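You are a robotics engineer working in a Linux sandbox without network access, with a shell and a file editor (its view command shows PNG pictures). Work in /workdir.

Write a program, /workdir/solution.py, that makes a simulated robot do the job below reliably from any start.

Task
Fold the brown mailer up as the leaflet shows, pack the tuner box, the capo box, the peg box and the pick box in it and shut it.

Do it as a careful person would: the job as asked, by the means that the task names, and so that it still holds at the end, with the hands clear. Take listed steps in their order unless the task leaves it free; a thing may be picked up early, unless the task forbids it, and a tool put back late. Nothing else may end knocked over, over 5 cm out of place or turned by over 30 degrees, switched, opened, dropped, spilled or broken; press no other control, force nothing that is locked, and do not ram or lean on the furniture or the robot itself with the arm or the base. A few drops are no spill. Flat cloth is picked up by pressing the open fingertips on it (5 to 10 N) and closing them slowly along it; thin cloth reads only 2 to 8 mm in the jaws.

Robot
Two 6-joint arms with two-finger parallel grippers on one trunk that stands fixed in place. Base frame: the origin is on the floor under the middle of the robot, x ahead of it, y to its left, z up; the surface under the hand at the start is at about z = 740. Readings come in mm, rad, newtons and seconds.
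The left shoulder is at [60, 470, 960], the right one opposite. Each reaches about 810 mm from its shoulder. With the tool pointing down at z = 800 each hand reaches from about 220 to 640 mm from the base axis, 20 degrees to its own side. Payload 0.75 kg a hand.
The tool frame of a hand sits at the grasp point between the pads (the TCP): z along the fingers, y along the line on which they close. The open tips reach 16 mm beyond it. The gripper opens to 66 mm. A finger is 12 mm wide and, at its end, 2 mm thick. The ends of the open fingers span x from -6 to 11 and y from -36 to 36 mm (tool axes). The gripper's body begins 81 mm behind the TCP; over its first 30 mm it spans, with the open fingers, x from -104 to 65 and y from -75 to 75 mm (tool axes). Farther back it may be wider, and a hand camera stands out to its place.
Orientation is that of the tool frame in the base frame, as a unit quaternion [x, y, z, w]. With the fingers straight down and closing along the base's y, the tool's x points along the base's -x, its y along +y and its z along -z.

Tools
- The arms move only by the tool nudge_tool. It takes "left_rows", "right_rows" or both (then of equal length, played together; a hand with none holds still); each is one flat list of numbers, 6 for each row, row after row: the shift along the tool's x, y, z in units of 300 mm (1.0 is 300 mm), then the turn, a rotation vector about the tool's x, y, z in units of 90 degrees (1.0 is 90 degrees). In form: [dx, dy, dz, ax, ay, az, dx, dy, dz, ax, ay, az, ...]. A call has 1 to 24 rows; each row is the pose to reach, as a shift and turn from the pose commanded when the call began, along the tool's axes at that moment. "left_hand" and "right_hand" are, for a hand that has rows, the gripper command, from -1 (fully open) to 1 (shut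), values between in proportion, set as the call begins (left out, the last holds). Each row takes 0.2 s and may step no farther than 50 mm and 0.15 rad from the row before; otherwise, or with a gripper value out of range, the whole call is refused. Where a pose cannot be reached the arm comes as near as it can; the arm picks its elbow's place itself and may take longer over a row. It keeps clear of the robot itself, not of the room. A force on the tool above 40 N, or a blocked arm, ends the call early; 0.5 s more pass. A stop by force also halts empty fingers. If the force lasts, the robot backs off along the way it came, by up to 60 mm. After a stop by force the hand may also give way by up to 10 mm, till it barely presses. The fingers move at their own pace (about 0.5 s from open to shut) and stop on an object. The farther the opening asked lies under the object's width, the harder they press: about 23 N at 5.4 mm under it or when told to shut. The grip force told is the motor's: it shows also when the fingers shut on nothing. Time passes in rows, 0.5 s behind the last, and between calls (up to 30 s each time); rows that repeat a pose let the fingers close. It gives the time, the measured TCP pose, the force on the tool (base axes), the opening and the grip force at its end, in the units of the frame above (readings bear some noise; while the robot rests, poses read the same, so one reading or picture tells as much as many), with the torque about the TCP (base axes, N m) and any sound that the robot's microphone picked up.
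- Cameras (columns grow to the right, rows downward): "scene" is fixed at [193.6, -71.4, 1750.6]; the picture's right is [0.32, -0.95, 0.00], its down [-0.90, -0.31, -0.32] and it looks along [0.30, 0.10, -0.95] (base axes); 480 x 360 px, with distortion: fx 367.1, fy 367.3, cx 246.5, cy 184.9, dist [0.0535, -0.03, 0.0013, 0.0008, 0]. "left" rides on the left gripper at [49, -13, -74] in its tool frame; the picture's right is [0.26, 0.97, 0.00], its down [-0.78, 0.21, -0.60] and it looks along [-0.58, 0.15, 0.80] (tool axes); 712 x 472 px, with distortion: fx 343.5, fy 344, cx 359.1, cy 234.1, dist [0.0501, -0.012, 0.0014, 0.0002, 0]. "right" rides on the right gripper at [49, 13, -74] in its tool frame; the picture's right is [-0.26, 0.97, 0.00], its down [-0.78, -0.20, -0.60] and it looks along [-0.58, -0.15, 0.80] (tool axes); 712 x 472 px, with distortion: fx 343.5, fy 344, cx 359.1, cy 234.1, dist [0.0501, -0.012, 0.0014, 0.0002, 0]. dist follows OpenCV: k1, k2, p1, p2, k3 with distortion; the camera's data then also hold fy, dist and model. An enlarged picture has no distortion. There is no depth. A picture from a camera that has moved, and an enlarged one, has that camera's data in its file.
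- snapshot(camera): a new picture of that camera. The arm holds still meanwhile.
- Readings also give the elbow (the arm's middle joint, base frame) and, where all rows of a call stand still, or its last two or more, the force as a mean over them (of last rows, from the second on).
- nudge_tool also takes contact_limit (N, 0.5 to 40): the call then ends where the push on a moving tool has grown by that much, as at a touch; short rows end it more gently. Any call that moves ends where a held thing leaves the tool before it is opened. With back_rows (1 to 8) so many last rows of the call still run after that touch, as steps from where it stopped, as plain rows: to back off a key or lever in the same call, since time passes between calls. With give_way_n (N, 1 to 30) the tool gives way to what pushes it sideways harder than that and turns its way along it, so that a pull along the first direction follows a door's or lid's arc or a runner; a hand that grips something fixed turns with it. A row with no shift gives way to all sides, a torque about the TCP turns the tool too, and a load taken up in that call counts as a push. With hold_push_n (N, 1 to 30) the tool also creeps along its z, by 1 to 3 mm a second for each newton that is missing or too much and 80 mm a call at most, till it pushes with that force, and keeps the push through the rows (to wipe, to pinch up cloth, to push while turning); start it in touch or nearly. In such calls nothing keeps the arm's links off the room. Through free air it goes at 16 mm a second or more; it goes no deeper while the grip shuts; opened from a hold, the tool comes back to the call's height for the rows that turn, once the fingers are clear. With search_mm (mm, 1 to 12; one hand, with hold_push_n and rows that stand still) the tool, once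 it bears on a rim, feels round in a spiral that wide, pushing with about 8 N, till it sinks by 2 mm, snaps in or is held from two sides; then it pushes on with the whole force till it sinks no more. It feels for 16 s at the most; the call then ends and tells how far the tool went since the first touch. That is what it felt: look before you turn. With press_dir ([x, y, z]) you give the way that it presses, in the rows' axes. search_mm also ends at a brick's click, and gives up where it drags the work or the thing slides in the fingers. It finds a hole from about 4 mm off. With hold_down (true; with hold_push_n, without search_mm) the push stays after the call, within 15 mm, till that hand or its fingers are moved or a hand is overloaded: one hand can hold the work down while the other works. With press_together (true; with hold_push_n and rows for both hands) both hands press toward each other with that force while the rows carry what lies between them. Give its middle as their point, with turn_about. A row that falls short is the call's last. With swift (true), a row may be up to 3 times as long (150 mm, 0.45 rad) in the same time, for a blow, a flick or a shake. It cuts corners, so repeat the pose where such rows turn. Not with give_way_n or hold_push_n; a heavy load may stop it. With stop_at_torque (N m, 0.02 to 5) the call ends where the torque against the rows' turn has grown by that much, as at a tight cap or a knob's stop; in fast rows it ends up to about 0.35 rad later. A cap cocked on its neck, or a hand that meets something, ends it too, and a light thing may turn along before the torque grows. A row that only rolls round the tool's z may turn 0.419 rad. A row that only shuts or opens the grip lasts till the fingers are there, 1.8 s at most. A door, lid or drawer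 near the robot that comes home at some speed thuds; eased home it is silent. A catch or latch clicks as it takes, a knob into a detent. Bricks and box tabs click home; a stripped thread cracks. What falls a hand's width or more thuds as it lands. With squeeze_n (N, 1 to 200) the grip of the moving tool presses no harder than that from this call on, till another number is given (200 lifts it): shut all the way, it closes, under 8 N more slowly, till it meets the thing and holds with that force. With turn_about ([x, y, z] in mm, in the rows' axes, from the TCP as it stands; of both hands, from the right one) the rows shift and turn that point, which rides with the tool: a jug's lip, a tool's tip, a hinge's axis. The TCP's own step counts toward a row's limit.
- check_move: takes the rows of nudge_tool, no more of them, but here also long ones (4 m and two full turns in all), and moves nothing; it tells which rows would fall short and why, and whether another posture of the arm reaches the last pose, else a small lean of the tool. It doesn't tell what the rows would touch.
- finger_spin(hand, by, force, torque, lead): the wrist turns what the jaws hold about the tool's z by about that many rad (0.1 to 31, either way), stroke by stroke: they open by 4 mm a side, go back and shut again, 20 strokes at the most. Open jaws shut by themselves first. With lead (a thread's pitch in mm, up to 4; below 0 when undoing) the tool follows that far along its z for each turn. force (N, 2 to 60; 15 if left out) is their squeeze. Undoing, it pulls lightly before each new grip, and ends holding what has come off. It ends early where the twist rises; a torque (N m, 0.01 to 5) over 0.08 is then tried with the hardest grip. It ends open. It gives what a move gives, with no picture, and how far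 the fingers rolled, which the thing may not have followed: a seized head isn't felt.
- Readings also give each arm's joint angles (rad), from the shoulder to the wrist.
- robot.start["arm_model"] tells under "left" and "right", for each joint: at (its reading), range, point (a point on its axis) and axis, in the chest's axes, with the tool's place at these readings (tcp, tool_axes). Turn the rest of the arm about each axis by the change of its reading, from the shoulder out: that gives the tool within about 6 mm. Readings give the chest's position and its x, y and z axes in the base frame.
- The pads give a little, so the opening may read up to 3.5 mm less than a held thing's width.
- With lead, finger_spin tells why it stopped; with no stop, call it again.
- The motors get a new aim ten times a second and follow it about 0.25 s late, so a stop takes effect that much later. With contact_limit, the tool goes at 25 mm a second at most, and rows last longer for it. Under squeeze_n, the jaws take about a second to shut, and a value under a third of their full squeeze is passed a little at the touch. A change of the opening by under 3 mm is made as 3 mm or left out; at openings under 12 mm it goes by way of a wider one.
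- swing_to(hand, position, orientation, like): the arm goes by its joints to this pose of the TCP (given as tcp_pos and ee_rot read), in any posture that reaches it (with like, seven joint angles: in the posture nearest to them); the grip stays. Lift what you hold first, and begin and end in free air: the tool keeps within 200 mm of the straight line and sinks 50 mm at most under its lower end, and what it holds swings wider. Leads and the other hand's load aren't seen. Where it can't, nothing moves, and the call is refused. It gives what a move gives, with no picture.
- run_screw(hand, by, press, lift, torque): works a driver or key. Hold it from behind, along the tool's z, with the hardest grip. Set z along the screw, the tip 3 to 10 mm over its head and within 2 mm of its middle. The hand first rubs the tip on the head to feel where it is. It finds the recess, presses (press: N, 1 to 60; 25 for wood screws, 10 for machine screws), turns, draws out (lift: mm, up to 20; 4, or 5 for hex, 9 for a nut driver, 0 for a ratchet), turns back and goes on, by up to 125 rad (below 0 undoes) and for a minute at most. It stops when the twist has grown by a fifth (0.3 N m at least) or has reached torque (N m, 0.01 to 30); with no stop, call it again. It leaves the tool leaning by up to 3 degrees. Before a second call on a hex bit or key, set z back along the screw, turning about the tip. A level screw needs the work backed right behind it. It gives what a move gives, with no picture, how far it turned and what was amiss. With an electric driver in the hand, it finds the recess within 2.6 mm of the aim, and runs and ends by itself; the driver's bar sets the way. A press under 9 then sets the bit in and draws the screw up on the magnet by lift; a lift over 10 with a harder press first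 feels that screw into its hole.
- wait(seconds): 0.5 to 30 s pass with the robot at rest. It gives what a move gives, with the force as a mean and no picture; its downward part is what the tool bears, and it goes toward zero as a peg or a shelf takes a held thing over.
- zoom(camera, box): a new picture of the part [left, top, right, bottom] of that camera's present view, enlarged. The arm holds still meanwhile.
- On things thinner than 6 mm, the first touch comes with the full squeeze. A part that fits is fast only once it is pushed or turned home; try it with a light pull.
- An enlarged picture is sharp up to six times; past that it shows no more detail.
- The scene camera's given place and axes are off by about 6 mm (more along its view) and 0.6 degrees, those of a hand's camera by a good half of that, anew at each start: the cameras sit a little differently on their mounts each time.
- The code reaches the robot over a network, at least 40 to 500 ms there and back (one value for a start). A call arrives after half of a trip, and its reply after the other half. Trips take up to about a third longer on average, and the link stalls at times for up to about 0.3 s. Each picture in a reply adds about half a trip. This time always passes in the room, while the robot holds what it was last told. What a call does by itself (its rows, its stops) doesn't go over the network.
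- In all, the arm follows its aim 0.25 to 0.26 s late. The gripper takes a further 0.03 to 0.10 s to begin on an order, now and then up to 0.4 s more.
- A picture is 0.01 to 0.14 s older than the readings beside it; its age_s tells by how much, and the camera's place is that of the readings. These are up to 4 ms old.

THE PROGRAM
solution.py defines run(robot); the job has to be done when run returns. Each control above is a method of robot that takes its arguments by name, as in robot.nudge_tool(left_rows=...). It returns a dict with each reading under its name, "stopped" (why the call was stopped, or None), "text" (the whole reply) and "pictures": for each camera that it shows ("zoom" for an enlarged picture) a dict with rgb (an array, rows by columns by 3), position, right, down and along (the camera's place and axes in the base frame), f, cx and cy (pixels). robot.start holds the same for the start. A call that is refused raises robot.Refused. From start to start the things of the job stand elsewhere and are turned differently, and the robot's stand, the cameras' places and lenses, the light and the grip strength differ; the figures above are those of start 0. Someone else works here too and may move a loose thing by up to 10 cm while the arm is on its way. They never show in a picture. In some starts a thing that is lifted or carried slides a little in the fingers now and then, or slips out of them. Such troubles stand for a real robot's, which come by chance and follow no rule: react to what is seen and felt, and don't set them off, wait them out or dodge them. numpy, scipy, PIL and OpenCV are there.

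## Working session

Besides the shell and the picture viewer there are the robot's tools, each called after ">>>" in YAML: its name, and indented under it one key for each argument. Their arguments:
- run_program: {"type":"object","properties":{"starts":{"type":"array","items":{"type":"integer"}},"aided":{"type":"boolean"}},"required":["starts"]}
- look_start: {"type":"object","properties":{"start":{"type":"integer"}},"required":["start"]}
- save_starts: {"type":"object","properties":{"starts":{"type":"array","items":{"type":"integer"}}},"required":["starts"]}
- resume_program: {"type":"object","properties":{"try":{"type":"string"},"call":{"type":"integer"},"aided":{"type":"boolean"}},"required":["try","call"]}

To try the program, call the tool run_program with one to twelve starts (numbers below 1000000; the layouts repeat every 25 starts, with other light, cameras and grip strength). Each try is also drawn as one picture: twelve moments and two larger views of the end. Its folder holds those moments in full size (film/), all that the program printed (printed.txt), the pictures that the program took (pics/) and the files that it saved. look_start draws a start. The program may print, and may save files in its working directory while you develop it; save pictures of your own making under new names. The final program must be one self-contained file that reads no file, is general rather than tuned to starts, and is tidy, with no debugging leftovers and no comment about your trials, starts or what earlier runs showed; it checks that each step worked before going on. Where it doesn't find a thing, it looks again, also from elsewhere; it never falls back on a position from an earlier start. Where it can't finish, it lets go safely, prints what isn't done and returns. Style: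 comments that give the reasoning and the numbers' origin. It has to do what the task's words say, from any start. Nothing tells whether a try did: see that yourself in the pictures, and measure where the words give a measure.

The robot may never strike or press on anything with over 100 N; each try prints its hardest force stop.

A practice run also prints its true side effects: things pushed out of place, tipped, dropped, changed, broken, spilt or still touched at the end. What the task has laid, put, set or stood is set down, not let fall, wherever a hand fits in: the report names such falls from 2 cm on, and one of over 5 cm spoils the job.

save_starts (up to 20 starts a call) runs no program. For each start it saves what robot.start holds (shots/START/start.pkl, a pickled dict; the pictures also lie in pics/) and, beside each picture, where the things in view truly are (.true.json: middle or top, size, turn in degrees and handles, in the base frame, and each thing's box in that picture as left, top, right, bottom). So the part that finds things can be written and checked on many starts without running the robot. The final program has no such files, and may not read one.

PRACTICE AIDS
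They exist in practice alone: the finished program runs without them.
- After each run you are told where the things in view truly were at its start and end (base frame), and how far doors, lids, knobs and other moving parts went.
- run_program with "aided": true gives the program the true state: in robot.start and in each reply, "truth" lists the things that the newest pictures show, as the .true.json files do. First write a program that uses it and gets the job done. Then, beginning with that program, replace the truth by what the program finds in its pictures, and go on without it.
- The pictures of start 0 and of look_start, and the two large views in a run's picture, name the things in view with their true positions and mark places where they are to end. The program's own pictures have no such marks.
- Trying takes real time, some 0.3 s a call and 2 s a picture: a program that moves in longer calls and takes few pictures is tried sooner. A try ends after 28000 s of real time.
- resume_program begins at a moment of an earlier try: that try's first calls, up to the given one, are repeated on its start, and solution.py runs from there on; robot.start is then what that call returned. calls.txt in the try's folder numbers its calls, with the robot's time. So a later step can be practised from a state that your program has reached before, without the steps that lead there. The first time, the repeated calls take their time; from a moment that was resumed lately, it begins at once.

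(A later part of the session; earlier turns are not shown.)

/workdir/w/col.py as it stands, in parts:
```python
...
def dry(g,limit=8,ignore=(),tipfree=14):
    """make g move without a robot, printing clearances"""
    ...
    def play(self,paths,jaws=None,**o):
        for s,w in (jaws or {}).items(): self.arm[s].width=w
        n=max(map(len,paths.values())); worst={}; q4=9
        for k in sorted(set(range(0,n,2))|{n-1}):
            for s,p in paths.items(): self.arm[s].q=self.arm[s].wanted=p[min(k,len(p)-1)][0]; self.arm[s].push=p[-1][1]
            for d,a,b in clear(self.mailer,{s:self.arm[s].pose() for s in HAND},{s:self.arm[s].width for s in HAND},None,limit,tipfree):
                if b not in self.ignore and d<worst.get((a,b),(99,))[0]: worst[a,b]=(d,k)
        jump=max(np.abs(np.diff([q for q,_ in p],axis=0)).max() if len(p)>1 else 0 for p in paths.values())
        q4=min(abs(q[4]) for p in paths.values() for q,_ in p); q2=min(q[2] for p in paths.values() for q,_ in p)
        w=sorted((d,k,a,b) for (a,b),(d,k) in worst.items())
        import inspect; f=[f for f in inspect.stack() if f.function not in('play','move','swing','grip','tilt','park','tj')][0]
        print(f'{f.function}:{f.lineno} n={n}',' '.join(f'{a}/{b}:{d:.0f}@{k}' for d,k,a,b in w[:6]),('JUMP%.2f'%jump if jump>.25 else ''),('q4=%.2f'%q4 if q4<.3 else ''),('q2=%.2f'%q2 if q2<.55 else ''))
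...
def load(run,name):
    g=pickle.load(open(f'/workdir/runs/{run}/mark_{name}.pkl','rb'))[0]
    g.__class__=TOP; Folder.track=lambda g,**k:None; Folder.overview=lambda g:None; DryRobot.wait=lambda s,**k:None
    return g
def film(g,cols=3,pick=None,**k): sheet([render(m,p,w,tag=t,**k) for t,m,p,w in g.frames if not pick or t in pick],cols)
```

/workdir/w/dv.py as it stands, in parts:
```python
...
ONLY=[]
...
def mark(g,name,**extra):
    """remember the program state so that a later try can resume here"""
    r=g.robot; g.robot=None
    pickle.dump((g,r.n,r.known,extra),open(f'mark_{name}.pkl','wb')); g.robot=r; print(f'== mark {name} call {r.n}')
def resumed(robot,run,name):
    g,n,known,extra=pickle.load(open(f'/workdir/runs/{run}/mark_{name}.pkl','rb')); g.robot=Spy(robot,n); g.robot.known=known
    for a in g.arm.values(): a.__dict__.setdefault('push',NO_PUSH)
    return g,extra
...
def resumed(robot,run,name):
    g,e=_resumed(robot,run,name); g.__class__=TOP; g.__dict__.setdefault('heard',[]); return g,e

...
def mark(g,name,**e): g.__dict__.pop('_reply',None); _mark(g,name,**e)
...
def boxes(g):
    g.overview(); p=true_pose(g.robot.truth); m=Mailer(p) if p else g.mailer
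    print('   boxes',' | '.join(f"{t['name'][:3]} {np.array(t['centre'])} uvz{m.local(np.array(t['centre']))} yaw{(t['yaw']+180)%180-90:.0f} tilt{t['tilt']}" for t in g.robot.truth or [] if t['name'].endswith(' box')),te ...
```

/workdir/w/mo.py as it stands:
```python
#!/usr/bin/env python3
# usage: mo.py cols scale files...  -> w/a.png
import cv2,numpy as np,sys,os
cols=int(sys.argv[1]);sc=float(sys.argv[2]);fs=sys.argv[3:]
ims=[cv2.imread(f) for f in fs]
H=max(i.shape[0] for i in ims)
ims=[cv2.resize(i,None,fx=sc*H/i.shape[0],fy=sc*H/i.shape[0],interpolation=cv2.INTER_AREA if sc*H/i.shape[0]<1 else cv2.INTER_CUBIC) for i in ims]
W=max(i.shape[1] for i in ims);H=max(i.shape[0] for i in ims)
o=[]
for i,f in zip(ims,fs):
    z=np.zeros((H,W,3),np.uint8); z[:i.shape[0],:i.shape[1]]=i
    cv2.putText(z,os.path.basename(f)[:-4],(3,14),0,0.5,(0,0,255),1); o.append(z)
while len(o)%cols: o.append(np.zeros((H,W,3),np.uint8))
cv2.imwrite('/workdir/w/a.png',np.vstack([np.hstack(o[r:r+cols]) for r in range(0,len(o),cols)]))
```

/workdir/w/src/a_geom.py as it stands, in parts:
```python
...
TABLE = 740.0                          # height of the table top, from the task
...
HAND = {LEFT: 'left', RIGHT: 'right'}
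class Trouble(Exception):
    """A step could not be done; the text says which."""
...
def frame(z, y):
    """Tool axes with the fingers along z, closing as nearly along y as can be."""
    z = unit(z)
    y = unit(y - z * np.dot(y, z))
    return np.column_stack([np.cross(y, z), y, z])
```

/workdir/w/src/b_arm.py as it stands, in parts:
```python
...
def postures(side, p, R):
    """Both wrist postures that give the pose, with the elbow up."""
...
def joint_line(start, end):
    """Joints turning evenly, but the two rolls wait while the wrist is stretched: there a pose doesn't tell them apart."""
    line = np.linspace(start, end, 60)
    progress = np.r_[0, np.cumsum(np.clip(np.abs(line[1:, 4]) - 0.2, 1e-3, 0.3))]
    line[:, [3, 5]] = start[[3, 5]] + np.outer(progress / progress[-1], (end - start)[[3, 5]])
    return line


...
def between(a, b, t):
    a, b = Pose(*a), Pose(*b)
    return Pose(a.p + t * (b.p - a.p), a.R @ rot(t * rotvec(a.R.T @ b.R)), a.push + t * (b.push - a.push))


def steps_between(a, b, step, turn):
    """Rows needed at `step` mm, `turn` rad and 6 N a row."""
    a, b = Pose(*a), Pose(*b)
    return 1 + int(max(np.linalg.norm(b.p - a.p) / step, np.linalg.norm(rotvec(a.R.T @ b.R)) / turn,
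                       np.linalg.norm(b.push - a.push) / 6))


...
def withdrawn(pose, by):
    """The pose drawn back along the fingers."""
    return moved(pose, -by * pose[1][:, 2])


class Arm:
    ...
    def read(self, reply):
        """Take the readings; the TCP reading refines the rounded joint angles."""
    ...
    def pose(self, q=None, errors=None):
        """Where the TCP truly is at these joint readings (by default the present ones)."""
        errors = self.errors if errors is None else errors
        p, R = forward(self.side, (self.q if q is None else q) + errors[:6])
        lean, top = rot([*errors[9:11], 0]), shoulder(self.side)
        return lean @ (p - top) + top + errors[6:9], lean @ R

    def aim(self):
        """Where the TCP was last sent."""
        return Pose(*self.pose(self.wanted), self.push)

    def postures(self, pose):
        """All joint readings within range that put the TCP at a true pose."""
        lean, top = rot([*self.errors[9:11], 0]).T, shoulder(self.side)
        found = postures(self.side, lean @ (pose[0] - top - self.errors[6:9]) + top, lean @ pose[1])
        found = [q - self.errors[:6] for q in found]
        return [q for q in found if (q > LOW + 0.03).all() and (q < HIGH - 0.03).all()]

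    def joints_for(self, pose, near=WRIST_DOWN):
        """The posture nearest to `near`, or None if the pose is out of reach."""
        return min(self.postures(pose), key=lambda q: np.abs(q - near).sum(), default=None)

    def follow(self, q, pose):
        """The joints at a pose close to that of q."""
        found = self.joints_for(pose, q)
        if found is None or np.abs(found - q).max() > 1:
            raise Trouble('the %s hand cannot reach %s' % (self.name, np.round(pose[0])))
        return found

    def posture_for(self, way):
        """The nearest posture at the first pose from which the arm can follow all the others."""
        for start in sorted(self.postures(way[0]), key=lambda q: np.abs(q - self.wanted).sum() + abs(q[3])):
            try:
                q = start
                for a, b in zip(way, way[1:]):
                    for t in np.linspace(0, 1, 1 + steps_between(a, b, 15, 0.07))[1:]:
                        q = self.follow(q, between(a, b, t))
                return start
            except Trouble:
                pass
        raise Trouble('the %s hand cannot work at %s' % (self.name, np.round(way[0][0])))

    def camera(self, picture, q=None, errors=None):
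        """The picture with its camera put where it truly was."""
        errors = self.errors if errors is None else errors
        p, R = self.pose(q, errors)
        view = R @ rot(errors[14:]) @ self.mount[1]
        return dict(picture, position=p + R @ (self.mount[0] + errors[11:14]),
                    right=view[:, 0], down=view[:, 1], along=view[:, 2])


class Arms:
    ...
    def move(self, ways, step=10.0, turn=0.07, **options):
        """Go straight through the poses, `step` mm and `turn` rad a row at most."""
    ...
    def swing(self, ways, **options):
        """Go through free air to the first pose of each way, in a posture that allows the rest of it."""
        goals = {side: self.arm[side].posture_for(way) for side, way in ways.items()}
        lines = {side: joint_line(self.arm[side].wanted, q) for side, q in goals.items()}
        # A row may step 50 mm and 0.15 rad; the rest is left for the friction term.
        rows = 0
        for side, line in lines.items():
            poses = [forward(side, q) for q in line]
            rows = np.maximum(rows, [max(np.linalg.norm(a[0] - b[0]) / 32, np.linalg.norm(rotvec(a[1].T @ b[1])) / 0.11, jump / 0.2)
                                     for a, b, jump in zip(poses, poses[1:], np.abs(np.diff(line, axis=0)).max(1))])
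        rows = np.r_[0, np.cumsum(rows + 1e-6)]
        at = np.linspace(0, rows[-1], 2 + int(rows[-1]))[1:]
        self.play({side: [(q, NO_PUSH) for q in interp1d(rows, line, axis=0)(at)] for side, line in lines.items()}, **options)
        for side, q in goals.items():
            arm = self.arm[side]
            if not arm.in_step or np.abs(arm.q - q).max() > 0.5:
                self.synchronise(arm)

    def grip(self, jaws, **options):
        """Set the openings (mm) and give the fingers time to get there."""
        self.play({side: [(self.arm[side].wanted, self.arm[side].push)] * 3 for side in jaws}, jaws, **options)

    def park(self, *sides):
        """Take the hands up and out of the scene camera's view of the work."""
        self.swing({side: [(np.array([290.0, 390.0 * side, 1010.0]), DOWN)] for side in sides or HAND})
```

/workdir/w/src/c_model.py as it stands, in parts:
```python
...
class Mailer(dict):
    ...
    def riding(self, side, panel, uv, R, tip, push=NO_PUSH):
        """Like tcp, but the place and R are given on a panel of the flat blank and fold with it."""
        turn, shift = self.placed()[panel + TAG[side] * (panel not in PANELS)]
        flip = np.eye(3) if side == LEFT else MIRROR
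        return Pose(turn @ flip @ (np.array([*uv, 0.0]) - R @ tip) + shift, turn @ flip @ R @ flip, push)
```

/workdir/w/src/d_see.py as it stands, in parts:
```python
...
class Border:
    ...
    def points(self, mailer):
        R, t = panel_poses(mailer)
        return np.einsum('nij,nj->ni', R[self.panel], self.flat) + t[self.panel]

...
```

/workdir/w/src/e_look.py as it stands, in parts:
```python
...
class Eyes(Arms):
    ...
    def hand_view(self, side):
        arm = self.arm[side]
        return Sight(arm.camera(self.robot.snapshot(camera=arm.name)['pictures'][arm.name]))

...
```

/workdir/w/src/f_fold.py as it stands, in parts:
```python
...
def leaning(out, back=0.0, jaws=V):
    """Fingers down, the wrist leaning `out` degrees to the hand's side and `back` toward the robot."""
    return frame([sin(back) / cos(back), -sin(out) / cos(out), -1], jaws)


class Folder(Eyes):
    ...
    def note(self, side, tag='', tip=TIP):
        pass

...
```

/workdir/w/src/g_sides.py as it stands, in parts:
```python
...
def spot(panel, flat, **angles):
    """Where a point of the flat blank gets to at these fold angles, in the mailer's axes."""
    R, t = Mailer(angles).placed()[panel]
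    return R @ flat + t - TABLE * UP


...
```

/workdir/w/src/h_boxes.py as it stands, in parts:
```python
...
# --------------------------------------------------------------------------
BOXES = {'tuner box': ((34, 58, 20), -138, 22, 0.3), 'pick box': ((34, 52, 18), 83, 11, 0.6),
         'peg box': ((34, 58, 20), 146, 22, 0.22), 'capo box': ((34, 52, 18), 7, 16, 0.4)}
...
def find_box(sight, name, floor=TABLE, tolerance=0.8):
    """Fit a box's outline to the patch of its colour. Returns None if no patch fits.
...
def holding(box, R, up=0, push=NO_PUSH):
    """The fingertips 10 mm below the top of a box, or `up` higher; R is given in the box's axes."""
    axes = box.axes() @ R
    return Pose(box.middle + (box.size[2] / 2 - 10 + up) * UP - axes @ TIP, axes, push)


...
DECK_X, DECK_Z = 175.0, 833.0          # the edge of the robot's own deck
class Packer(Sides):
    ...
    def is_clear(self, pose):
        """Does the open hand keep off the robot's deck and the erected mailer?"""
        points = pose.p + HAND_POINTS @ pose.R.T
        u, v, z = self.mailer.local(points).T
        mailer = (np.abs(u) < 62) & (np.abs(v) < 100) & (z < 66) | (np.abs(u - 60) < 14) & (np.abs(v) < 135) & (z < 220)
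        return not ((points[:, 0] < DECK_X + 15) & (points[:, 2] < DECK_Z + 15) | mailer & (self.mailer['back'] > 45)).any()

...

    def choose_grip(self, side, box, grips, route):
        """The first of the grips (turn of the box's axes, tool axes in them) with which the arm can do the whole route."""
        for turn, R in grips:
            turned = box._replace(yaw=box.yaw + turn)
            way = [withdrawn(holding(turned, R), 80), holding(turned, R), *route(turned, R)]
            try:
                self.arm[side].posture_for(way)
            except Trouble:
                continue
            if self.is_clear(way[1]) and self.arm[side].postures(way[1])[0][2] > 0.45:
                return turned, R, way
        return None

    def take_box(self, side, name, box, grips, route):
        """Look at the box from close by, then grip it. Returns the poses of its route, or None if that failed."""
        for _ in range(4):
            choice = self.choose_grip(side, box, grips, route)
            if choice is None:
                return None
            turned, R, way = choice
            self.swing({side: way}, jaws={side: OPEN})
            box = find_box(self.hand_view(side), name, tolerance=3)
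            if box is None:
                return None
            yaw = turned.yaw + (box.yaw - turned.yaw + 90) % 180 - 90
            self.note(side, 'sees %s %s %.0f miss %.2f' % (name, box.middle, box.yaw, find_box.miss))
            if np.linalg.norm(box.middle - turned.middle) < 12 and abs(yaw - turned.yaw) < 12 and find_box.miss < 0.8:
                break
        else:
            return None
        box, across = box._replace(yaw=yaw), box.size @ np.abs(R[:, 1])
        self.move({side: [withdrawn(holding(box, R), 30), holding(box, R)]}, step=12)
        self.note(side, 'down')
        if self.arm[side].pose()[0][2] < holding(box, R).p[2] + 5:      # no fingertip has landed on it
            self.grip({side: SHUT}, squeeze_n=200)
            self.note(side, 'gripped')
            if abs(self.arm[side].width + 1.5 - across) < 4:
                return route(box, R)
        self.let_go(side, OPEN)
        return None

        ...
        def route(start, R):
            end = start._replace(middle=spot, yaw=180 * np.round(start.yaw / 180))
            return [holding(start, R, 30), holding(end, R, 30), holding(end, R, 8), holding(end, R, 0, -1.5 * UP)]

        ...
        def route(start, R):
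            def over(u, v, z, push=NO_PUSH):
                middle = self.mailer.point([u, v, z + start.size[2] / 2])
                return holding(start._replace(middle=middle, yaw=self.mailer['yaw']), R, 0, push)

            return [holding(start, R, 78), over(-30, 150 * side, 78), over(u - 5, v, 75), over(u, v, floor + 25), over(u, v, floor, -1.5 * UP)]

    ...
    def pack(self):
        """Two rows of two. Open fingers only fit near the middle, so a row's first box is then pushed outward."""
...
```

```bash
cd /workdir; grep -v "^  File\|^    " runs/058_start12/printed.txt | cut -c1-230 | head -50; ls runs/058_start12/pics | grep png | tr '\n' ' '
```

```text
   boxes tun [400. 304. 750.] uvz[ 51.  284.7  10. ] yaw28 tilt0 | cap [679. 251. 749.] uvz[326.8 217.2   9. ] yaw-15 tilt0 | peg [ 641. -289.  750.] uvz[ 260.6 -320.1   10. ] yaw28 tilt0 | pic [ 402. -353.  749.] uvz[  18.6 -371.
319 sees tuner box [393.8 308.1 750. ] 29 miss 0.79 l tip [ 47.4 282.2  88.3] lag [1.4 1.1 1.7] F [-4.  2. -2.] w 65.7 sq 0.0 back=89 @364,17,3
320 down l tip [ 47.3 283.4   9.7] lag [ 0.9 -0.5  0.3] F [-3.  1.  1.] w 65.7 sq 0.0 back=89 @364,17,3
321 gripped l tip [ 48.  284.    9.8] lag [ 0.2 -1.   0.2] F [-3.  1.  1.] w 33.0 sq 21.2 back=89 @364,17,3
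322 carried l tip [ 59.2 379.2  39.9] lag [0.6 0.2 0.1] F [-4.  0. -1.] w 33.0 sq 21.1 back=89 @364,17,3
323 carried l tip [ 58.6 379.1   9.4] lag [1.3 0.2 0.6] F [-3.  1.  4.] w 33.0 sq 21.2 back=89 @364,17,3
328 sees peg box [ 641.2 -279.9  750. ] 29 miss 0.21 r tip [ 238.2 -328.7   88.4] lag [ 0.   0.3 -2.4] F [-8. -1.  0.] w 65.7 sq 0.0  @364,17,3
329 down r tip [ 263.  -318.1   11.7] lag [-1.2 -0.1 -1.7] F [-7. -2.  1.] w 65.7 sq 0.1 back=89 @364,17,3
330 gripped r tip [ 263.2 -318.9   12.4] lag [-1.5  0.7 -2.4] F [-10.  -2.   0.] w 57.3 sq 20.7 back=89 @364,17,3
331 carried r tip [ 113.5 -434.8   37.6] lag [ 0.2 -0.3  2.4] F [ 3. -1. -2.] w 57.3 sq 21.0  @364,17,3
332 carried r tip [ 113.9 -434.9   11.9] lag [-0.2 -0.1 -1.9] F [-4. -2.  6.] w 57.1 sq 21.4  @364,17,3
337 sees capo box [674.5 256.2 749. ] -14 miss 0.22 l tip [298.9 224.8  86.5] lag [ 0.2  0.1 -2.4] F [-13.   6.  -1.] w 65.9 sq 0.0 back=89 @364,17,3
338 down l tip [326.2 214.6   8.5] lag [-0.7  0.6 -0.5] F [-7.  2.  1.] w 65.9 sq 0.1 back=89 @364,17,3
339 gripped l tip [327.  214.5   7.6] lag [-1.6  0.8  0.4] F [13. -5. -1.] w 51.0 sq 20.9 back=89 @364,17,3
340 carried l tip [159.2 374.5  34.7] lag [ 0.5 -0.9  3.3] F [-1.  0. -3.] w 51.0 sq 20.8 back=89 @364,17,3
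341 carried l tip [158.4 375.    7.7] lag [ 1.2 -1.3  0.3] F [-4.  0.  5.] w 51.0 sq 21.3 back=89 @364,17,3
   boxes tun [406. 400. 750.] uvz[ 62.  380.3  10. ] yaw0 tilt0 | cap [504. 402. 749.] uvz[160.  377.1   9. ] yaw0 tilt0 | peg [ 497. -411.  750.] uvz[ 110.4 -434.4   10. ] yaw-1 tilt0 | pic [ 402. -353.  749.] uvz[  18.6 -371.5  
{'tuner box': Box(middle=array([400., 405., 750.]), yaw=0, size=array([34., 58., 20.])), 'pick box': Box(middle=array([ 402.3, -345.1,  749. ]), yaw=np.float64(10.586722497760436), size=array([34., 52., 18.])), 'peg box': Box(midd
== mark cleared call 345
348 sees capo box [498.1 406.3 749. ] 0 miss 0.32 l tip [121.8 375.4  78.7] lag [-0.9  0.4 -0.7] F [ 4. -1.  0.] w 65.9 sq 0.1 back=89 @364,17,3
349 down l tip [156.8 376.2   7.9] lag [ 1.1 -1.1  0.1] F [-5.  1.  3.] w 65.9 sq 0.1 back=89 @364,17,3
350 gripped l tip [158.3 375.6   8.8] lag [-0.5 -0.5 -0.8] F [-2.  0.  0.] w 51.0 sq 20.9 back=89 @364,17,3
352 carried l tip [20.7 17.4 81.3] lag [ 0.3 -0.4  1.7] F [-2.  5. -1.] w 51.0 sq 20.0 back=89 @364,17,3
353 carried l tip [25.1 17.3  9.1] lag [ 0.9 -0.3  1.9] F [ 0. -1.  1.] w 51.0 sq 21.2 back=89 @364,17,3
356 put capo box at [27.6 17.  12. ] miss 0.38 l tip [-12.7  16.5  77.8] lag [-0.1  0.5  3.2] F [ 2. -3. -2.] w 56.0 sq 0.1 back=89 @364,17,3
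358 pushed l tip [27.   8.5 10.1] lag [0.5 0.  2.9] F [ 2. -1. -3.] w 0.0 sq 16.5 back=89 @365,18,3
365 sees peg box [ 498.2 -405.2  750. ] 0 miss 0.39 r tip [  75.6 -432.9   79.2] lag [-0.6  0.   0.8] F [ 1.  1. -0.] w 65.9 sq 0.1  @365,18,3
366 down r tip [ 112.  -435.9    9.4] lag [-0.1  0.8  0.6] F [ 1.  0. -0.] w 65.9 sq 0.0  @365,18,3
367 gripped r tip [ 112.7 -435.4    9.7] lag [-0.8  0.3  0.3] F [2. 1. 0.] w 57.3 sq 20.8  @365,18,3
369 carried r tip [ 22.  -23.1  88.1] lag [-1.   1.1 -3.1] F [-4. -8. -0.] w 57.3 sq 21.3 back=89 @365,18,3
370 carried r tip [ 26.  -24.4  11.3] lag [0.  2.4 1.7] F [-2. -4.  1.] w 57.3 sq 21.0 back=89 @365,19,3
373 put peg box at [ 25.  -24.4  13. ] miss 0.64 r tip [-13.6 -21.3  79.5] lag [ 0.8 -0.7  3.5] F [ 1.  4. -2.] w 62.2 sq 0.0 back=89 @365,19,3
379 sees pick box [ 402.6 -347.6  749. ] 14 miss 0.96 r tip [   9.9 -371.3   87.1] lag [0.  0.4 0.3] F [ 2.  1. -0.] w 65.9 sq 0.1  @365,19,3
381 sees pick box [ 402.7 -347.6  749. ] 14 miss 1.07 r tip [  11.2 -375.1   87.2] lag [-1.1  1.1  0.2] F [ 1.  0. -1.] w 65.9 sq 0.0  @365,19,3
383 sees pick box [ 403.  -347.5  749. ] 14 miss 1.06 r tip [  11.5 -375.5   87. ] lag [-1.2  1.4  0.4] F [ 1.  1. -0.] w 65.9 sq 0.0  @365,19,3
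385 sees pick box [ 402.7 -347.6  749. ] 15 miss 1.13 r tip [  10.7 -374.1   86.8] lag [-0.1  0.1  0.6] F [ 4.  1. -1.] w 65.9 sq 0.0  @365,19,3
391 sees pick box [ 403.1 -347.6  749. ] 15 miss 0.61 r tip [   2.3 -372.9  102.7] lag [0.5 0.3 0.7] F [ 4.  2. -3.] w 65.9 sq 0.1  @365,19,3
Traceback (most recent call last):
a_geom.Trouble: the right hand cannot reach [ 395. -350.  793.]
363_zoom.png 364_scene.png 365_scene.png 366_scene.png 367_scene.png 368_left.png 369_right.png 371_left.png 372_scene.png 375_right.png 376_scene.png 378_scene.png 380_left.png 389_right.png 399_left.png 407_scene.png 410_left.png 418_left.png 428_right.png 436_right.png 442_right.png 444_right.png 446_right.png 448_right.png 452_scene.png 455_right.png 
```

```bash
cd /workdir/runs/058_start12/pics; ../../../w/mo.py 3 0.62 380_left.png 389_right.png 418_left.png 436_right.png 442_right.png 455_right.png
```

```text
(no output)
```

View /workdir/w/a.png

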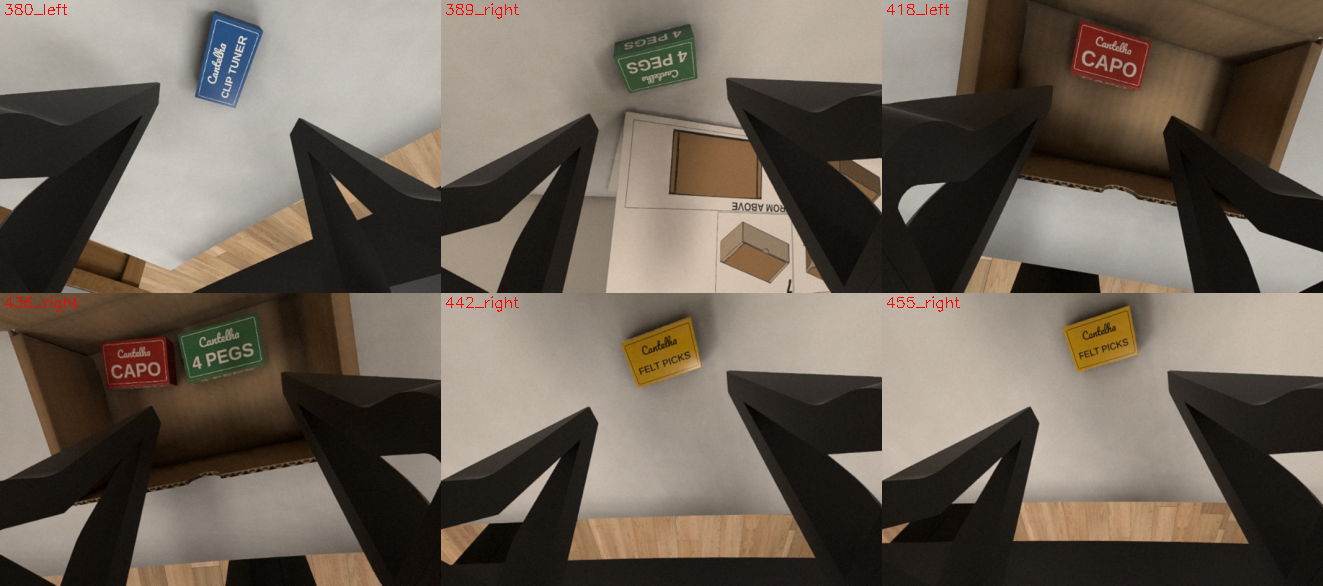

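```bash
cd /workdir/w; python - <<'E'
s=open('src/b_arm.py').read()
old=s[s.index("    def posture_for(self, way):"):s.index("    def camera(self, picture")]
new='''    def can_follow(self, q, way):
        """Can the arm go straight through these poses, when it is at the first with the joints q?"""
        try:
            for a, b in zip(way, way[1:]):
                for t in np.linspace(0, 1, 1 + steps_between(a, b, 15, 0.07))[1:]:
                    q = self.follow(q, between(a, b, t))
        except Trouble:
            return False
        return True

    def posture_for(self, way):
        """The nearest posture at the first pose from which the arm can follow all the others, or None."""
        starts = sorted(self.postures(way[0]), key=lambda q: np.abs(q - self.wanted).sum() + abs(q[3]))
        return next((q for q in starts if self.can_follow(q, way)), None)

'''
s=s.replace(old,new)
s=s.replace('''        lines = {side: joint_line(''','''        for side, q in goals.items():
            if q is None:
                raise Trouble('the %s hand cannot work at %s' % (HAND[side], np.round(ways[side][0][0])))
        lines = {side: joint_line(''')
open('src/b_arm.py','w').write(s)
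s=open('src/h_boxes.py').read()
s=s.replace("83, 11, 0.6)","83, 12, 0.45)")
old=s[s.index("    def choose_grip("):s.index("        self.note(side, 'down')")]
new='''    def choose_grip(self, side, box, grips, route):
        """The first of the grips (a turn of the box's axes, the tool's axes in them) that allows the whole route."""
        for turn, R in grips:
            turned = box._replace(yaw=box.yaw + turn)
            grasp = holding(turned, R)
            way = [withdrawn(grasp, 80), withdrawn(grasp, 30), grasp, *route(turned, R)]
            q = self.arm[side].joints_for(grasp)
            if q is not None and q[2] > 0.45 and self.is_clear(grasp) and self.arm[side].posture_for(way) is not None:
                return way, box.size @ np.abs(R[:, 1])
        return None, None

    def take_box(self, side, name, box, grips, route):
        """Look at the box from close by, then grip it. Returns the poses of its route, or None if that failed."""
        arm = self.arm[side]
        for looks in range(5):
            way, across = self.choose_grip(side, box, grips, route)
            if way is None:
                return None
            if looks and steps_between(arm.aim(), way[0], 15, 0.25) == 1 and arm.can_follow(arm.wanted, [arm.aim()] + way):
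                break
            self.swing({side: way}, jaws={side: OPEN})
            seen = find_box(self.hand_view(side), name, tolerance=3)
            if seen is None:
                return None
            box = seen._replace(yaw=box.yaw + (seen.yaw - box.yaw + 90) % 180 - 90)
            self.note(side, 'sees %s %s %.0f miss %.2f' % (name, box.middle, box.yaw, find_box.miss))
        else:
            return None
        self.move({side: way[1:3]}, step=12)
'''
s=s.replace(old,new)
s=s.replace("if self.arm[side].pose()[0][2] < holding(box, R).p[2] + 5: ","if arm.pose()[0][2] < way[2].p[2] + 5:        ")
s=s.replace('''abs(self.arm[side].width + 1.5 - across) < 4:
                return route(box, R)''','''abs(arm.width + 1 - across) < 4:
                return way[3:]''')
s=s.replace('''        return not ((points[:, 0] < DECK_X + 15) & (points[:, 2] < DECK_Z + 15) | mailer & (self.mailer['back'] > 45)).any()''','''        deck = (points[:, 0] < DECK_X + 15) & (points[:, 2] < DECK_Z + 15)
        # The leaflet leans back from just behind the farthest things.
        leaflet = points[:, 0] > max(620, pose.p[0] + 40) + 0.4 * (points[:, 2] - TABLE)
        return not (deck | leaflet | mailer & (self.mailer['back'] > 45)).any()''')
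s=s.replace("keep off the robot's deck and the erected mailer","keep off the robot's deck, the leaflet and the erected mailer")
open('src/h_boxes.py','w').write(s)
E
cat > ../solution.py <<'E'
import sys
sys.path.insert(0,'/workdir/w')
from col import *
def run(robot):
    g,_=resumed(robot,'058_start12','cleared')
    ONLY[:]='back lid'.split()
    g.pack(); boxes(g); seen(g); mark(g,'packed')
E
```

```text
(no output)
```

>>> resume_program:
  try: "058_start12"
  call: 345
  aided: true

```text
start 12: the program ran to its end; ended at 1164 s after 68 calls; force stops 0; side effects: none; picture: runs/059_start12/film.png
truly, at the start (base frame, mm): brown mailer middle [364.0, 46.0, 741.0], turned -64.0 degrees; tuner box middle [396.0, 298.0, 750.0], turned -52.0 degrees; brown mailer inside top [368.0, 48.0, 743.0], turned -64.0 degrees; capo box middle [679.0, 251.0, 749.0], turned -105.0 degrees; peg box middle [641.0, -289.0, 750.0], turned -62.0 degrees; pick box middle [402.0, -353.0, 749.0], turned -76.0 degrees; brown mailer right front ear middle [339.0, -92.0, 741.0], turned to -0.0 degrees (shut 90.0, open 0.0); brown mailer right inner wall middle [444.0, -120.0, 741.0], turned to 0.0 degrees (shut 90.0, open 0.0); brown mailer right wall top middle [431.0, -92.0, 741.0], turned to 0.0 degrees (shut 90.0, open 0.0); brown mailer right outer wall middle [417.0, -64.0, 741.0], turned to -0.0 degrees (shut 90.0, open 0.0); brown mailer right back ear middle [488.0, -21.0, 741.0], turned to 0.0 degrees (shut 90.0, open 0.0); brown mailer left outer wall middle [311.0, 156.0, 741.0], turned to -0.0 degrees (shut 90.0, open 0.0); brown mailer left wall top middle [297.0, 185.0, 741.0], turned to 0.0 degrees (shut 90.0, open 0.0); brown mailer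 front wall middle [289.0, 10.0, 741.0], turned to 0.0 degrees (shut 90.0, open 0.0); brown mailer left back ear middle [389.0, 185.0, 741.0], turned to 0.0 degrees (shut 90.0, open 0.0); brown mailer left front ear middle [240.0, 114.0, 741.0], turned to -0.0 degrees (shut 90.0, open 0.0)
truly, at the end (base frame, mm): brown mailer middle [365.0, 18.0, 741.0], turned -87.0 degrees; tuner box middle [350.0, 43.0, 753.0], turned -88.0 degrees; brown mailer inside top [369.0, 18.0, 743.0], turned -87.0 degrees; capo box middle [396.0, 61.0, 752.0], turned -97.0 degrees; peg box middle [391.0, -5.0, 753.0], turned -88.0 degrees; pick box middle [354.0, -22.0, 752.0], turned -84.0 degrees; brown mailer left lid wing middle [416.0, 124.0, 853.0], turned to 1.1 degrees (shut 90.0, open 0.0); brown mailer left wall top middle [360.0, 108.0, 799.0], turned to 82.1 degrees (shut 90.0, open 0.0); brown mailer left outer wall middle [360.0, 111.0, 770.0], turned to 89.6 degrees (shut 90.0, open 0.0); brown mailer left inner wall middle [360.0, 104.0, 771.0], turned to 97.1 degrees (shut 90.0, open 0.0); brown mailer right lid wing middle [427.0, -82.0, 853.0], turned to -0.9 degrees (shut 90.0, open 0.0); brown mailer right wall top middle [369.0, -72.0, 799.0], turned to 82.6 degrees (shut 90.0, open 0.0); brown mailer tuck flap middle [422.0, 21.0, 931.0], turned to 0.0 degrees (shut 90.0, open 0.0); brown mailer right outer wall middle [369.0, -75.0, 770.0], turned to 89.5 degrees (shut 90.0, open 0.0); brown mailer right inner wall middle [369.0, -68.0, 771.0], turned to 96.7 degrees (shut 90.0, open 0.0); brown mailer lid middle [421.0, 21.0, 852.0], turned to 0.2 degrees (shut 90.0, open 0.0)
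truly, parts that move: brown mailer right front ear turns from 90 (shut) to 0 (open) degrees: -0 at the start, -0 to 89.5 on the way, 89.5 at the end; brown mailer right inner wall turns from 90 (shut) to 0 (open) degrees: 0 at the start, 0 to 96.7 on the way, 96.7 at the end; brown mailer right wall top turns from 90 (shut) to 0 (open) degrees: 0 at the start, 0 to 82.6 on the way, 82.6 at the end; brown mailer right outer wall turns from 90 (shut) to 0 (open) degrees: -0 at the start, -0 to 89.5 on the way, 89.5 at the end; brown mailer right back ear turns from 90 (shut) to 0 (open) degrees: 0 at the start, 0 to 89.5 on the way, 89.5 at the end; brown mailer left outer wall turns from 90 (shut) to 0 (open) degrees: -0 at the start, -0 to 89.6 on the way, 89.6 at the end; brown mailer left wall top turns from 90 (shut) to 0 (open) degrees: 0 at the start, 0 to 82.1 on the way, 82.1 at the end; brown mailer front wall turns from 90 (shut) to 0 (open) degrees: 0 at the start, 0 to 89.3 on the way, 89.3 at the end
 r tip [ 25.6 -24.2  11.5] lag [0.4 2.2 1.5] F [-1. -1.  1.] w 57.3 sq 20.9 back=89 @365,18,3
373 put peg box at [ 24.1 -23.9  13. ] miss 0.65 r tip [-13.7 -21.3  79.6] lag [ 0.9 -0.7  3.4] F [ 2.  6. -3.] w 62.2 sq 0.1 back=89 @365,18,3
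379 sees pick box [ 403.  -347.4  749. ] 15 miss 0.81 r tip [   9.6 -371.4   86.7] lag [0.3 0.5 0.7] F [ 3.  0. -1.] w 65.9 sq 0.2  @365,18,3
382 sees pick box [ 403.2 -347.1  749. ] 14 miss 0.14 r tip [  29.5 -369.9   87.3] lag [ 0.2 -0.1  0.1] F [ 2.  1. -2.] w 65.9 sq 0.0  @365,18,3
385 sees pick box [ 402.9 -347.5  749. ] 14 miss 0.94 r tip [  10.9 -373.    88. ] lag [-0.1 -0.6 -0.6] F [-0. -0. -0.] w 65.9 sq 0.1  @365,18,3
386 down r tip [  19.1 -373.     8.5] lag [ 1.   0.8 -0.5] F [-3. -0. -0.] w 65.9 sq 0.1  @365,18,3
387 gripped r tip [  19.2 -372.9    8.5] lag [ 0.9  0.7 -0.5] F [-1. -1. -1.] w 50.3 sq 20.8  @365,18,3
388 carried r tip [-18.5 -16.9  85.2] lag [-1.5 -0.1 -2.2] F [-1. -2.  0.] w 50.3 sq 20.9 back=89 @365,18,3
389 carried r tip [-16.7 -18.5  10.4] lag [1.7 1.5 0.6] F [2. 4. 0.] w 50.3 sq 21.7 back=89 @365,18,3
392 put pick box at [-15.7 -18.6  12. ] miss 0.20 r tip [-25.4 -17.6  88.1] lag [0.6 0.6 2.3] F [ 5. 10. -0.] w 55.3 sq 0.0 back=89 @365,18,3
394 pushed r tip [-16.1  -9.   11.9] lag [0.4 0.5 1.1] F [ 1.  0. -1.] w 0.0 sq 12.3 back=89 @365,18,3
401 sees tuner box [398.8 403.  750. ] 1 miss 0.35 l tip [ 51.  379.7  88.8] lag [-0.9  0.2  0.6] F [ 2. -1.  1.] w 65.9 sq 0.1 back=89 @365,18,3
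402 down l tip [ 57.8 377.7   9.6] lag [ 0.7 -0.3  0.4] F [-1.  1.  1.] w 65.9 sq 0.0 back=89 @365,18,3
403 gripped l tip [ 58.  377.2   9.7] lag [0.6 0.2 0.3] F [-1.  0.  1.] w 57.0 sq 21.5 back=89 @365,18,3
404 carried l tip [-21.2  22.2  85.1] lag [ 1.2 -0.2 -0.1] F [-1.  1.  1.] w 57.0 sq 20.8 back=89 @365,18,3
405 carried l tip [-15.4  23.9  12.1] lag [ 0.4 -1.9  0.9] F [-4.  8.  1.] w 57.0 sq 21.1 back=89 @365,18,3
408 put tuner box at [-15.  22.  13.] miss 0.80 l tip [-24.3  21.2  88.8] lag [-0.5  0.8  3.6] F [ 5. -8. -1.] w 62.0 sq 0.0 back=89 @365,18,3
   boxes tun [350.  43. 753.] uvz[-13.7  25.8  13. ] yaw2 tilt0 | cap [396.  61. 752.] uvz[33.2 41.3 12. ] yaw-7 tilt0 | peg [391.  -5. 753.] uvz[ 24.8 -24.3  13. ] yaw2 tilt0 | pic [354. -22. 752.] uvz[-13.1 -39.4  12. ] yaw6 tilt0  @365,18,3
413  SEEN x=361.1 y=23.4 yaw=4.2 front=88 back=88 frontearL=89 backearL=89 frontearR=89 backearR=89 outerL=90 topL=83 innerL=97 outerR=90 topR=83 innerR=97 agree 287 0.51 | TRUE  @365,18,3
== mark packed call 413
```

```bash
cd /workdir/w
python - <<'E'
s=open('src/h_boxes.py').read()
s=s.replace('''                return way, box.size @ np.abs(R[:, 1])
        return None, None''','''                return (turn, R), way
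        return None, None''')
s=s.replace('''            way, across = self.choose_grip(side, box, grips, route)
            if way is None:
                return None
''','''            grip, way = self.choose_grip(side, box, grips, route)
            if way is None:
                return None
            grips, across = [grip] + grips, box.size @ np.abs(grip[1][:, 1])
''')
open('src/h_boxes.py','w').write(s)
E
cat > src/i_lid.py <<'E'
from h_boxes import *
# --------------------------------------------------------------------------
# The lid. Nothing latches it: it is held by its flap and wings pressing on
# the walls. So they are creased no farther than needed, and stay springy.
# --------------------------------------------------------------------------


class Closer(Packer):

    def crease(self, sides, panel, at, slant, jaws, angle, rest):
        """Take a flat panel between the jaws and turn it about its crease, which puts no force on the lid."""
        R, down = frame(-(U * cos(slant) + V * sin(slant)), jaws), -4 * UP / len(sides)
        names = [panel + TAG[side] * (panel not in PANELS) for side in sides]

        def poses(*steps):
            return {side: [self.mailer.but(**dict.fromkeys(names, a)).riding(side, panel, at, R, TIP + [0, 0, short], push)
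                           for a, short, push in steps] for side in sides}

        way_in = [(0, 85, NO_PUSH), (0, 0, NO_PUSH)]
        turn = [(a, 0, down) for a in np.linspace(0, angle, 9)]
        way_out = [(a, 0, NO_PUSH) for a in np.linspace(angle, rest, 4)[1:]]
        self.swing(poses(*way_in, *turn), jaws=dict.fromkeys(sides, 36))
        self.move(poses(*way_in[1:]), step=14)
        self.grip(dict.fromkeys(sides, SHUT), squeeze_n=200)
        for side in sides:
            self.note(side, 'gripped')
        if not all(1 < self.arm[side].width < 6 for side in sides):
            raise Trouble('the fingers missed the %s' % panel)
        self.mailer.update(dict.fromkeys(names, angle))
        self.move(poses(*turn), step=8)
        for side in sides:
            self.note(side, 'turned')
        self.mailer.update(dict.fromkeys(names, rest))
        self.move(poses(*way_out), turn=0.1)
        self.grip(dict.fromkeys(sides, 22))
        self.move(poses((rest, 70, NO_PUSH)), step=16)
        self.note(sides[0], 'off')

    def crease_flap(self):
        self.crease([LEFT], 'flap', (FLAP_U + 11, 35), 45, -UP, 118, 60)

    def crease_wings(self):
        self.crease([LEFT, RIGHT], 'wing', (LID_U + 52, WING_V + 10), 58, -UP, 84, 45)

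    def on_panel(self, side, panel, flat, R, gap=0, press=0, push=NO_PUSH, **folds):
        """The shut fingertips on the outside of a panel of the left half, or `gap` off it."""
        folds = dict(self.mailer, x=0, y=0, yaw=0, **folds)
        at = spot(panel, np.array([*flat, -CARD / 2 - gap]), **folds)
        normal = spot(panel, np.array([*flat, 1 - CARD / 2 - gap]), **folds) - at
        return self.at(side, at, R, push=press * normal + push)

    def tuck_wings(self):
        """Press both wings in, and draw the lid down by them till they are between the side walls."""
        R, flat = leaning(50, 0, V), (LID_U + 74, WING_V + 24)

        def poses(*steps):
            return {side: [self.on_panel(side, 'wingL', flat, R, gap, press, drag * np.array([-0.3, 0, -1]), wingL=wing, lid=lid)
                           for wing, lid, gap, press, drag in steps] for side in HAND}

        way_in = [(45, 0, 75, 0, 0), (45, 0, 18, 0, 0)]
        squeeze = [(50, 0, 3, 0, 0), (65, 0, 3, 2, 1), (80, 0, 3, 4, 2), (96, 2, 3, 5.5, 3)]
        lower = [(96, lid, 3, 5.5, 3.5) for lid in (12, 24, 36, 50)]
        self.swing(poses(*way_in, *squeeze, *lower), jaws=dict.fromkeys(HAND, SHUT))
        self.move(poses(*way_in[1:]), step=14)
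        for steps in (squeeze, lower[:2], lower[2:]):
            self.mailer.update(wingL=96, wingR=96, lid=steps[-1][1])
            self.move(poses(*steps), step=5)
            self.note(LEFT, 'wings'); self.note(RIGHT, 'wings')
        self.mailer.update(wingL=88, wingR=88, lid=45)
        self.move(poses((90, 48, 4, 0, 0), (90, 45, 40, 0, 0)), step=12)
        self.note(LEFT, 'off')

    def tuck_flap(self):
        """The right hand bears on the lid; the left one holds the flap in till its edge is behind the front wall."""
        def on_lid(lid, gap, press):
            return self.on_panel(RIGHT, 'lid', (LID_U + 50, 15), leaning(35, -5, -V), gap, press, lid=lid)

        def on_flap(lid, flap, gap, press):
            R = leaning(25, np.interp(lid + flap, (105, 165), (20, 50)), V)
            return self.on_panel(LEFT, 'flap', (FLAP_U + 32, 20), R, gap, press, lid=lid, flap=flap)

        lid, flap = self.mailer['lid'], self.mailer['flap']
        fold = [on_flap(lid, a, 3, f) for a, f in zip(np.linspace(flap, 112, 5), (0, 2.5, 4.5, 6, 6.5))]
        tuck = {LEFT: [on_flap(a, 112, 3, 6.5) for a in (55, 62, 69)], RIGHT: [on_lid(a, 2, 9) for a in (55, 62, 69)]}
        self.swing({LEFT: [on_flap(lid, flap, 50, 0)] + fold + tuck[LEFT], RIGHT: [on_lid(lid, 60, 0)] + tuck[RIGHT]})
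        self.move({LEFT: [on_flap(lid, flap, 15, 0)], RIGHT: [on_lid(lid, 10, 0), on_lid(lid, 2, 0), on_lid(lid, 2, 5)]})
        self.note(RIGHT, 'on lid')
        self.mailer['flap'] = 112
        self.move({LEFT: fold}, step=6)
        self.note(LEFT, 'flap in')
        self.mailer['lid'] = 69
        self.move(tuck, step=4)
        self.note(LEFT, 'tucked'); self.note(RIGHT, 'tucked')
        self.move({LEFT: [on_flap(69, 112, 3, 0), withdrawn(on_flap(69, 112, 3, 0), 50)]}, step=12)
        self.mailer.update(lid=90, flap=90)
        self.move({RIGHT: [on_lid(a, 2, 10) for a in (76, 83, 90)]}, step=4)
        self.note(RIGHT, 'down')
        self.move({RIGHT: [on_lid(90, 2, 0), on_lid(90, 60, 0)]})
        self.note(RIGHT, 'off')
E
cat > t1.py <<'E'
from col import *
g=dry(load('059_start12','packed'),ignore=('floor',),tipfree=12,limit=14); g.heard=[]
g.ignore={'flap'}; g.crease_flap(); g.ignore=set(); g.park(LEFT)
g.ignore={'wingL','wingR'}; g.crease_wings(); g.ignore=set()
g.tuck_wings(); g.tuck_flap(); g.park()
film(g,4,size=(330,270),scale=.7)
E
python t1.py
```

```text
crease:22 n=28   q4=0.04 
crease:23 n=7    
crease:24 n=3    Traceback (most recent call last):
  File "/workdir/w/t1.py", line 3, in <module>
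    g.ignore={'flap'}; g.crease_flap(); g.ignore=set(); g.park(LEFT)
                       ~~~~~~~~~~~~~^^
  File "/workdir/w/src/i_lid.py", line 40, in crease_flap
    self.crease([LEFT], 'flap', (FLAP_U + 11, 35), 45, -UP, 118, 60)
    ~~~~~~~~~~~^^^^^^^^^^^^^^^^^^^^^^^^^^^^^^^^^^^^^^^^^^^^^^^^^^^^^
  File "/workdir/w/src/i_lid.py", line 28, in crease
    raise Trouble('the fingers missed the %s' % panel)
a_geom.Trouble: the fingers missed the flap
```

```bash
cd /workdir/w; python - <<'E'
s=open('col.py').read()
s=s.replace("self.arm[s].width=w\n","self.arm[s].width=w or getattr(self,'shut_width',0)\n")
open('col.py','w').write(s)
E
cat > t1.py <<'E'
from col import *
g=dry(load('059_start12','packed'),ignore=('floor',),tipfree=12,limit=14); g.heard=[]; g.shut_width=2
g.ignore={'flap'}; g.crease_flap(); g.ignore=set(); g.park(LEFT)
g.ignore={'wingL','wingR'}; g.crease_wings(); g.ignore=set(); g.shut_width=0
try: g.tuck_wings(); g.tuck_flap(); g.park()
finally: film(g,4,size=(330,270),scale=.7)
E
python t1.py
```

```text
crease:22 n=28   q4=0.04 
crease:23 n=7    
crease:24 n=3    
crease:30 n=33 Lbar/outerL:-8@32 Lbar/topL:-8@32 Lbar/innerL:-5@32 Lf-/lid:5@32 Lbar/frontearL:6@30 Lbar/backearL:7@32 JUMP0.49 q4=0.20 
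crease:34 n=12 Lbar/outerL:-4@0 Lbar/topL:-4@0 Lbar/innerL:-3@0 Lbar/frontearL:5@0 Lf-/lid:6@0 Lcam/wingL:9@0   
crease:35 n=3    
crease:36 n=5    
<module>:3 n=22   q4=0.05 
crease:22 n=26   q4=0.05 
crease:23 n=7    
crease:24 n=3    
crease:30 n=25    
crease:34 n=9  JUMP0.31  
crease:35 n=3    
crease:36 n=5    
tuck_wings:63 n=16   q4=0.01 
tuck_wings:64 n=5    
tuck_wings:67 n=10 Lf-/wingL:9@9 Rf+/wingR:9@9 Rf+/lid:11@9 Lf-/lid:11@9   
tuck_wings:67 n=7 Lf-/wingL:7@4 Rf+/wingR:7@4 Lf-/lid:7@4 Rf+/lid:7@4   
tuck_wings:67 n=8 Lf-/lid:7@6 Rf+/lid:7@6 Lf-/wingL:7@4 Rf+/wingR:7@4   
tuck_wings:70 n=6 Lf-/wingL:9@0 Rf+/wingR:9@0 Lf-/lid:10@0 Rf+/lid:10@0   
tuck_flap:85 n=28 Lf-/flap:3@16 Lf+/flap:10@18 Rf+/lid:13@10 Rf+/wingR:13@12   
tuck_flap:86 n=7 Rf+/lid:-0@6 Rf-/lid:4@6 Rf+/wingR:9@6 Rf+/flap:14@6   
tuck_flap:89 n=10 Rf+/lid:-0@0 Rf-/lid:4@0 Rf+/wingR:9@0 Rf+/flap:14@0   
tuck_flap:92 n=13 Lf+/flap:4@6 Lf+/lid:4@8 Lf-/lid:5@8 Lf-/flap:5@8 Rf+/lid:6@12 Lcam/deck:6@12   
tuck_flap:94 n=7 Lcam/deck:3@4 Lf+/flap:6@0 Rf+/lid:6@0 Lf-/flap:8@0 Lf+/lid:12@0 Lf-/lid:12@0   
tuck_flap:96 n=6 Lcam/deck:6@0 Rf+/lid:12@5   
tuck_flap:98 n=8 Lcam/deck:6@0 Rf+/lid:12@0   
<module>:5 n=30    
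```

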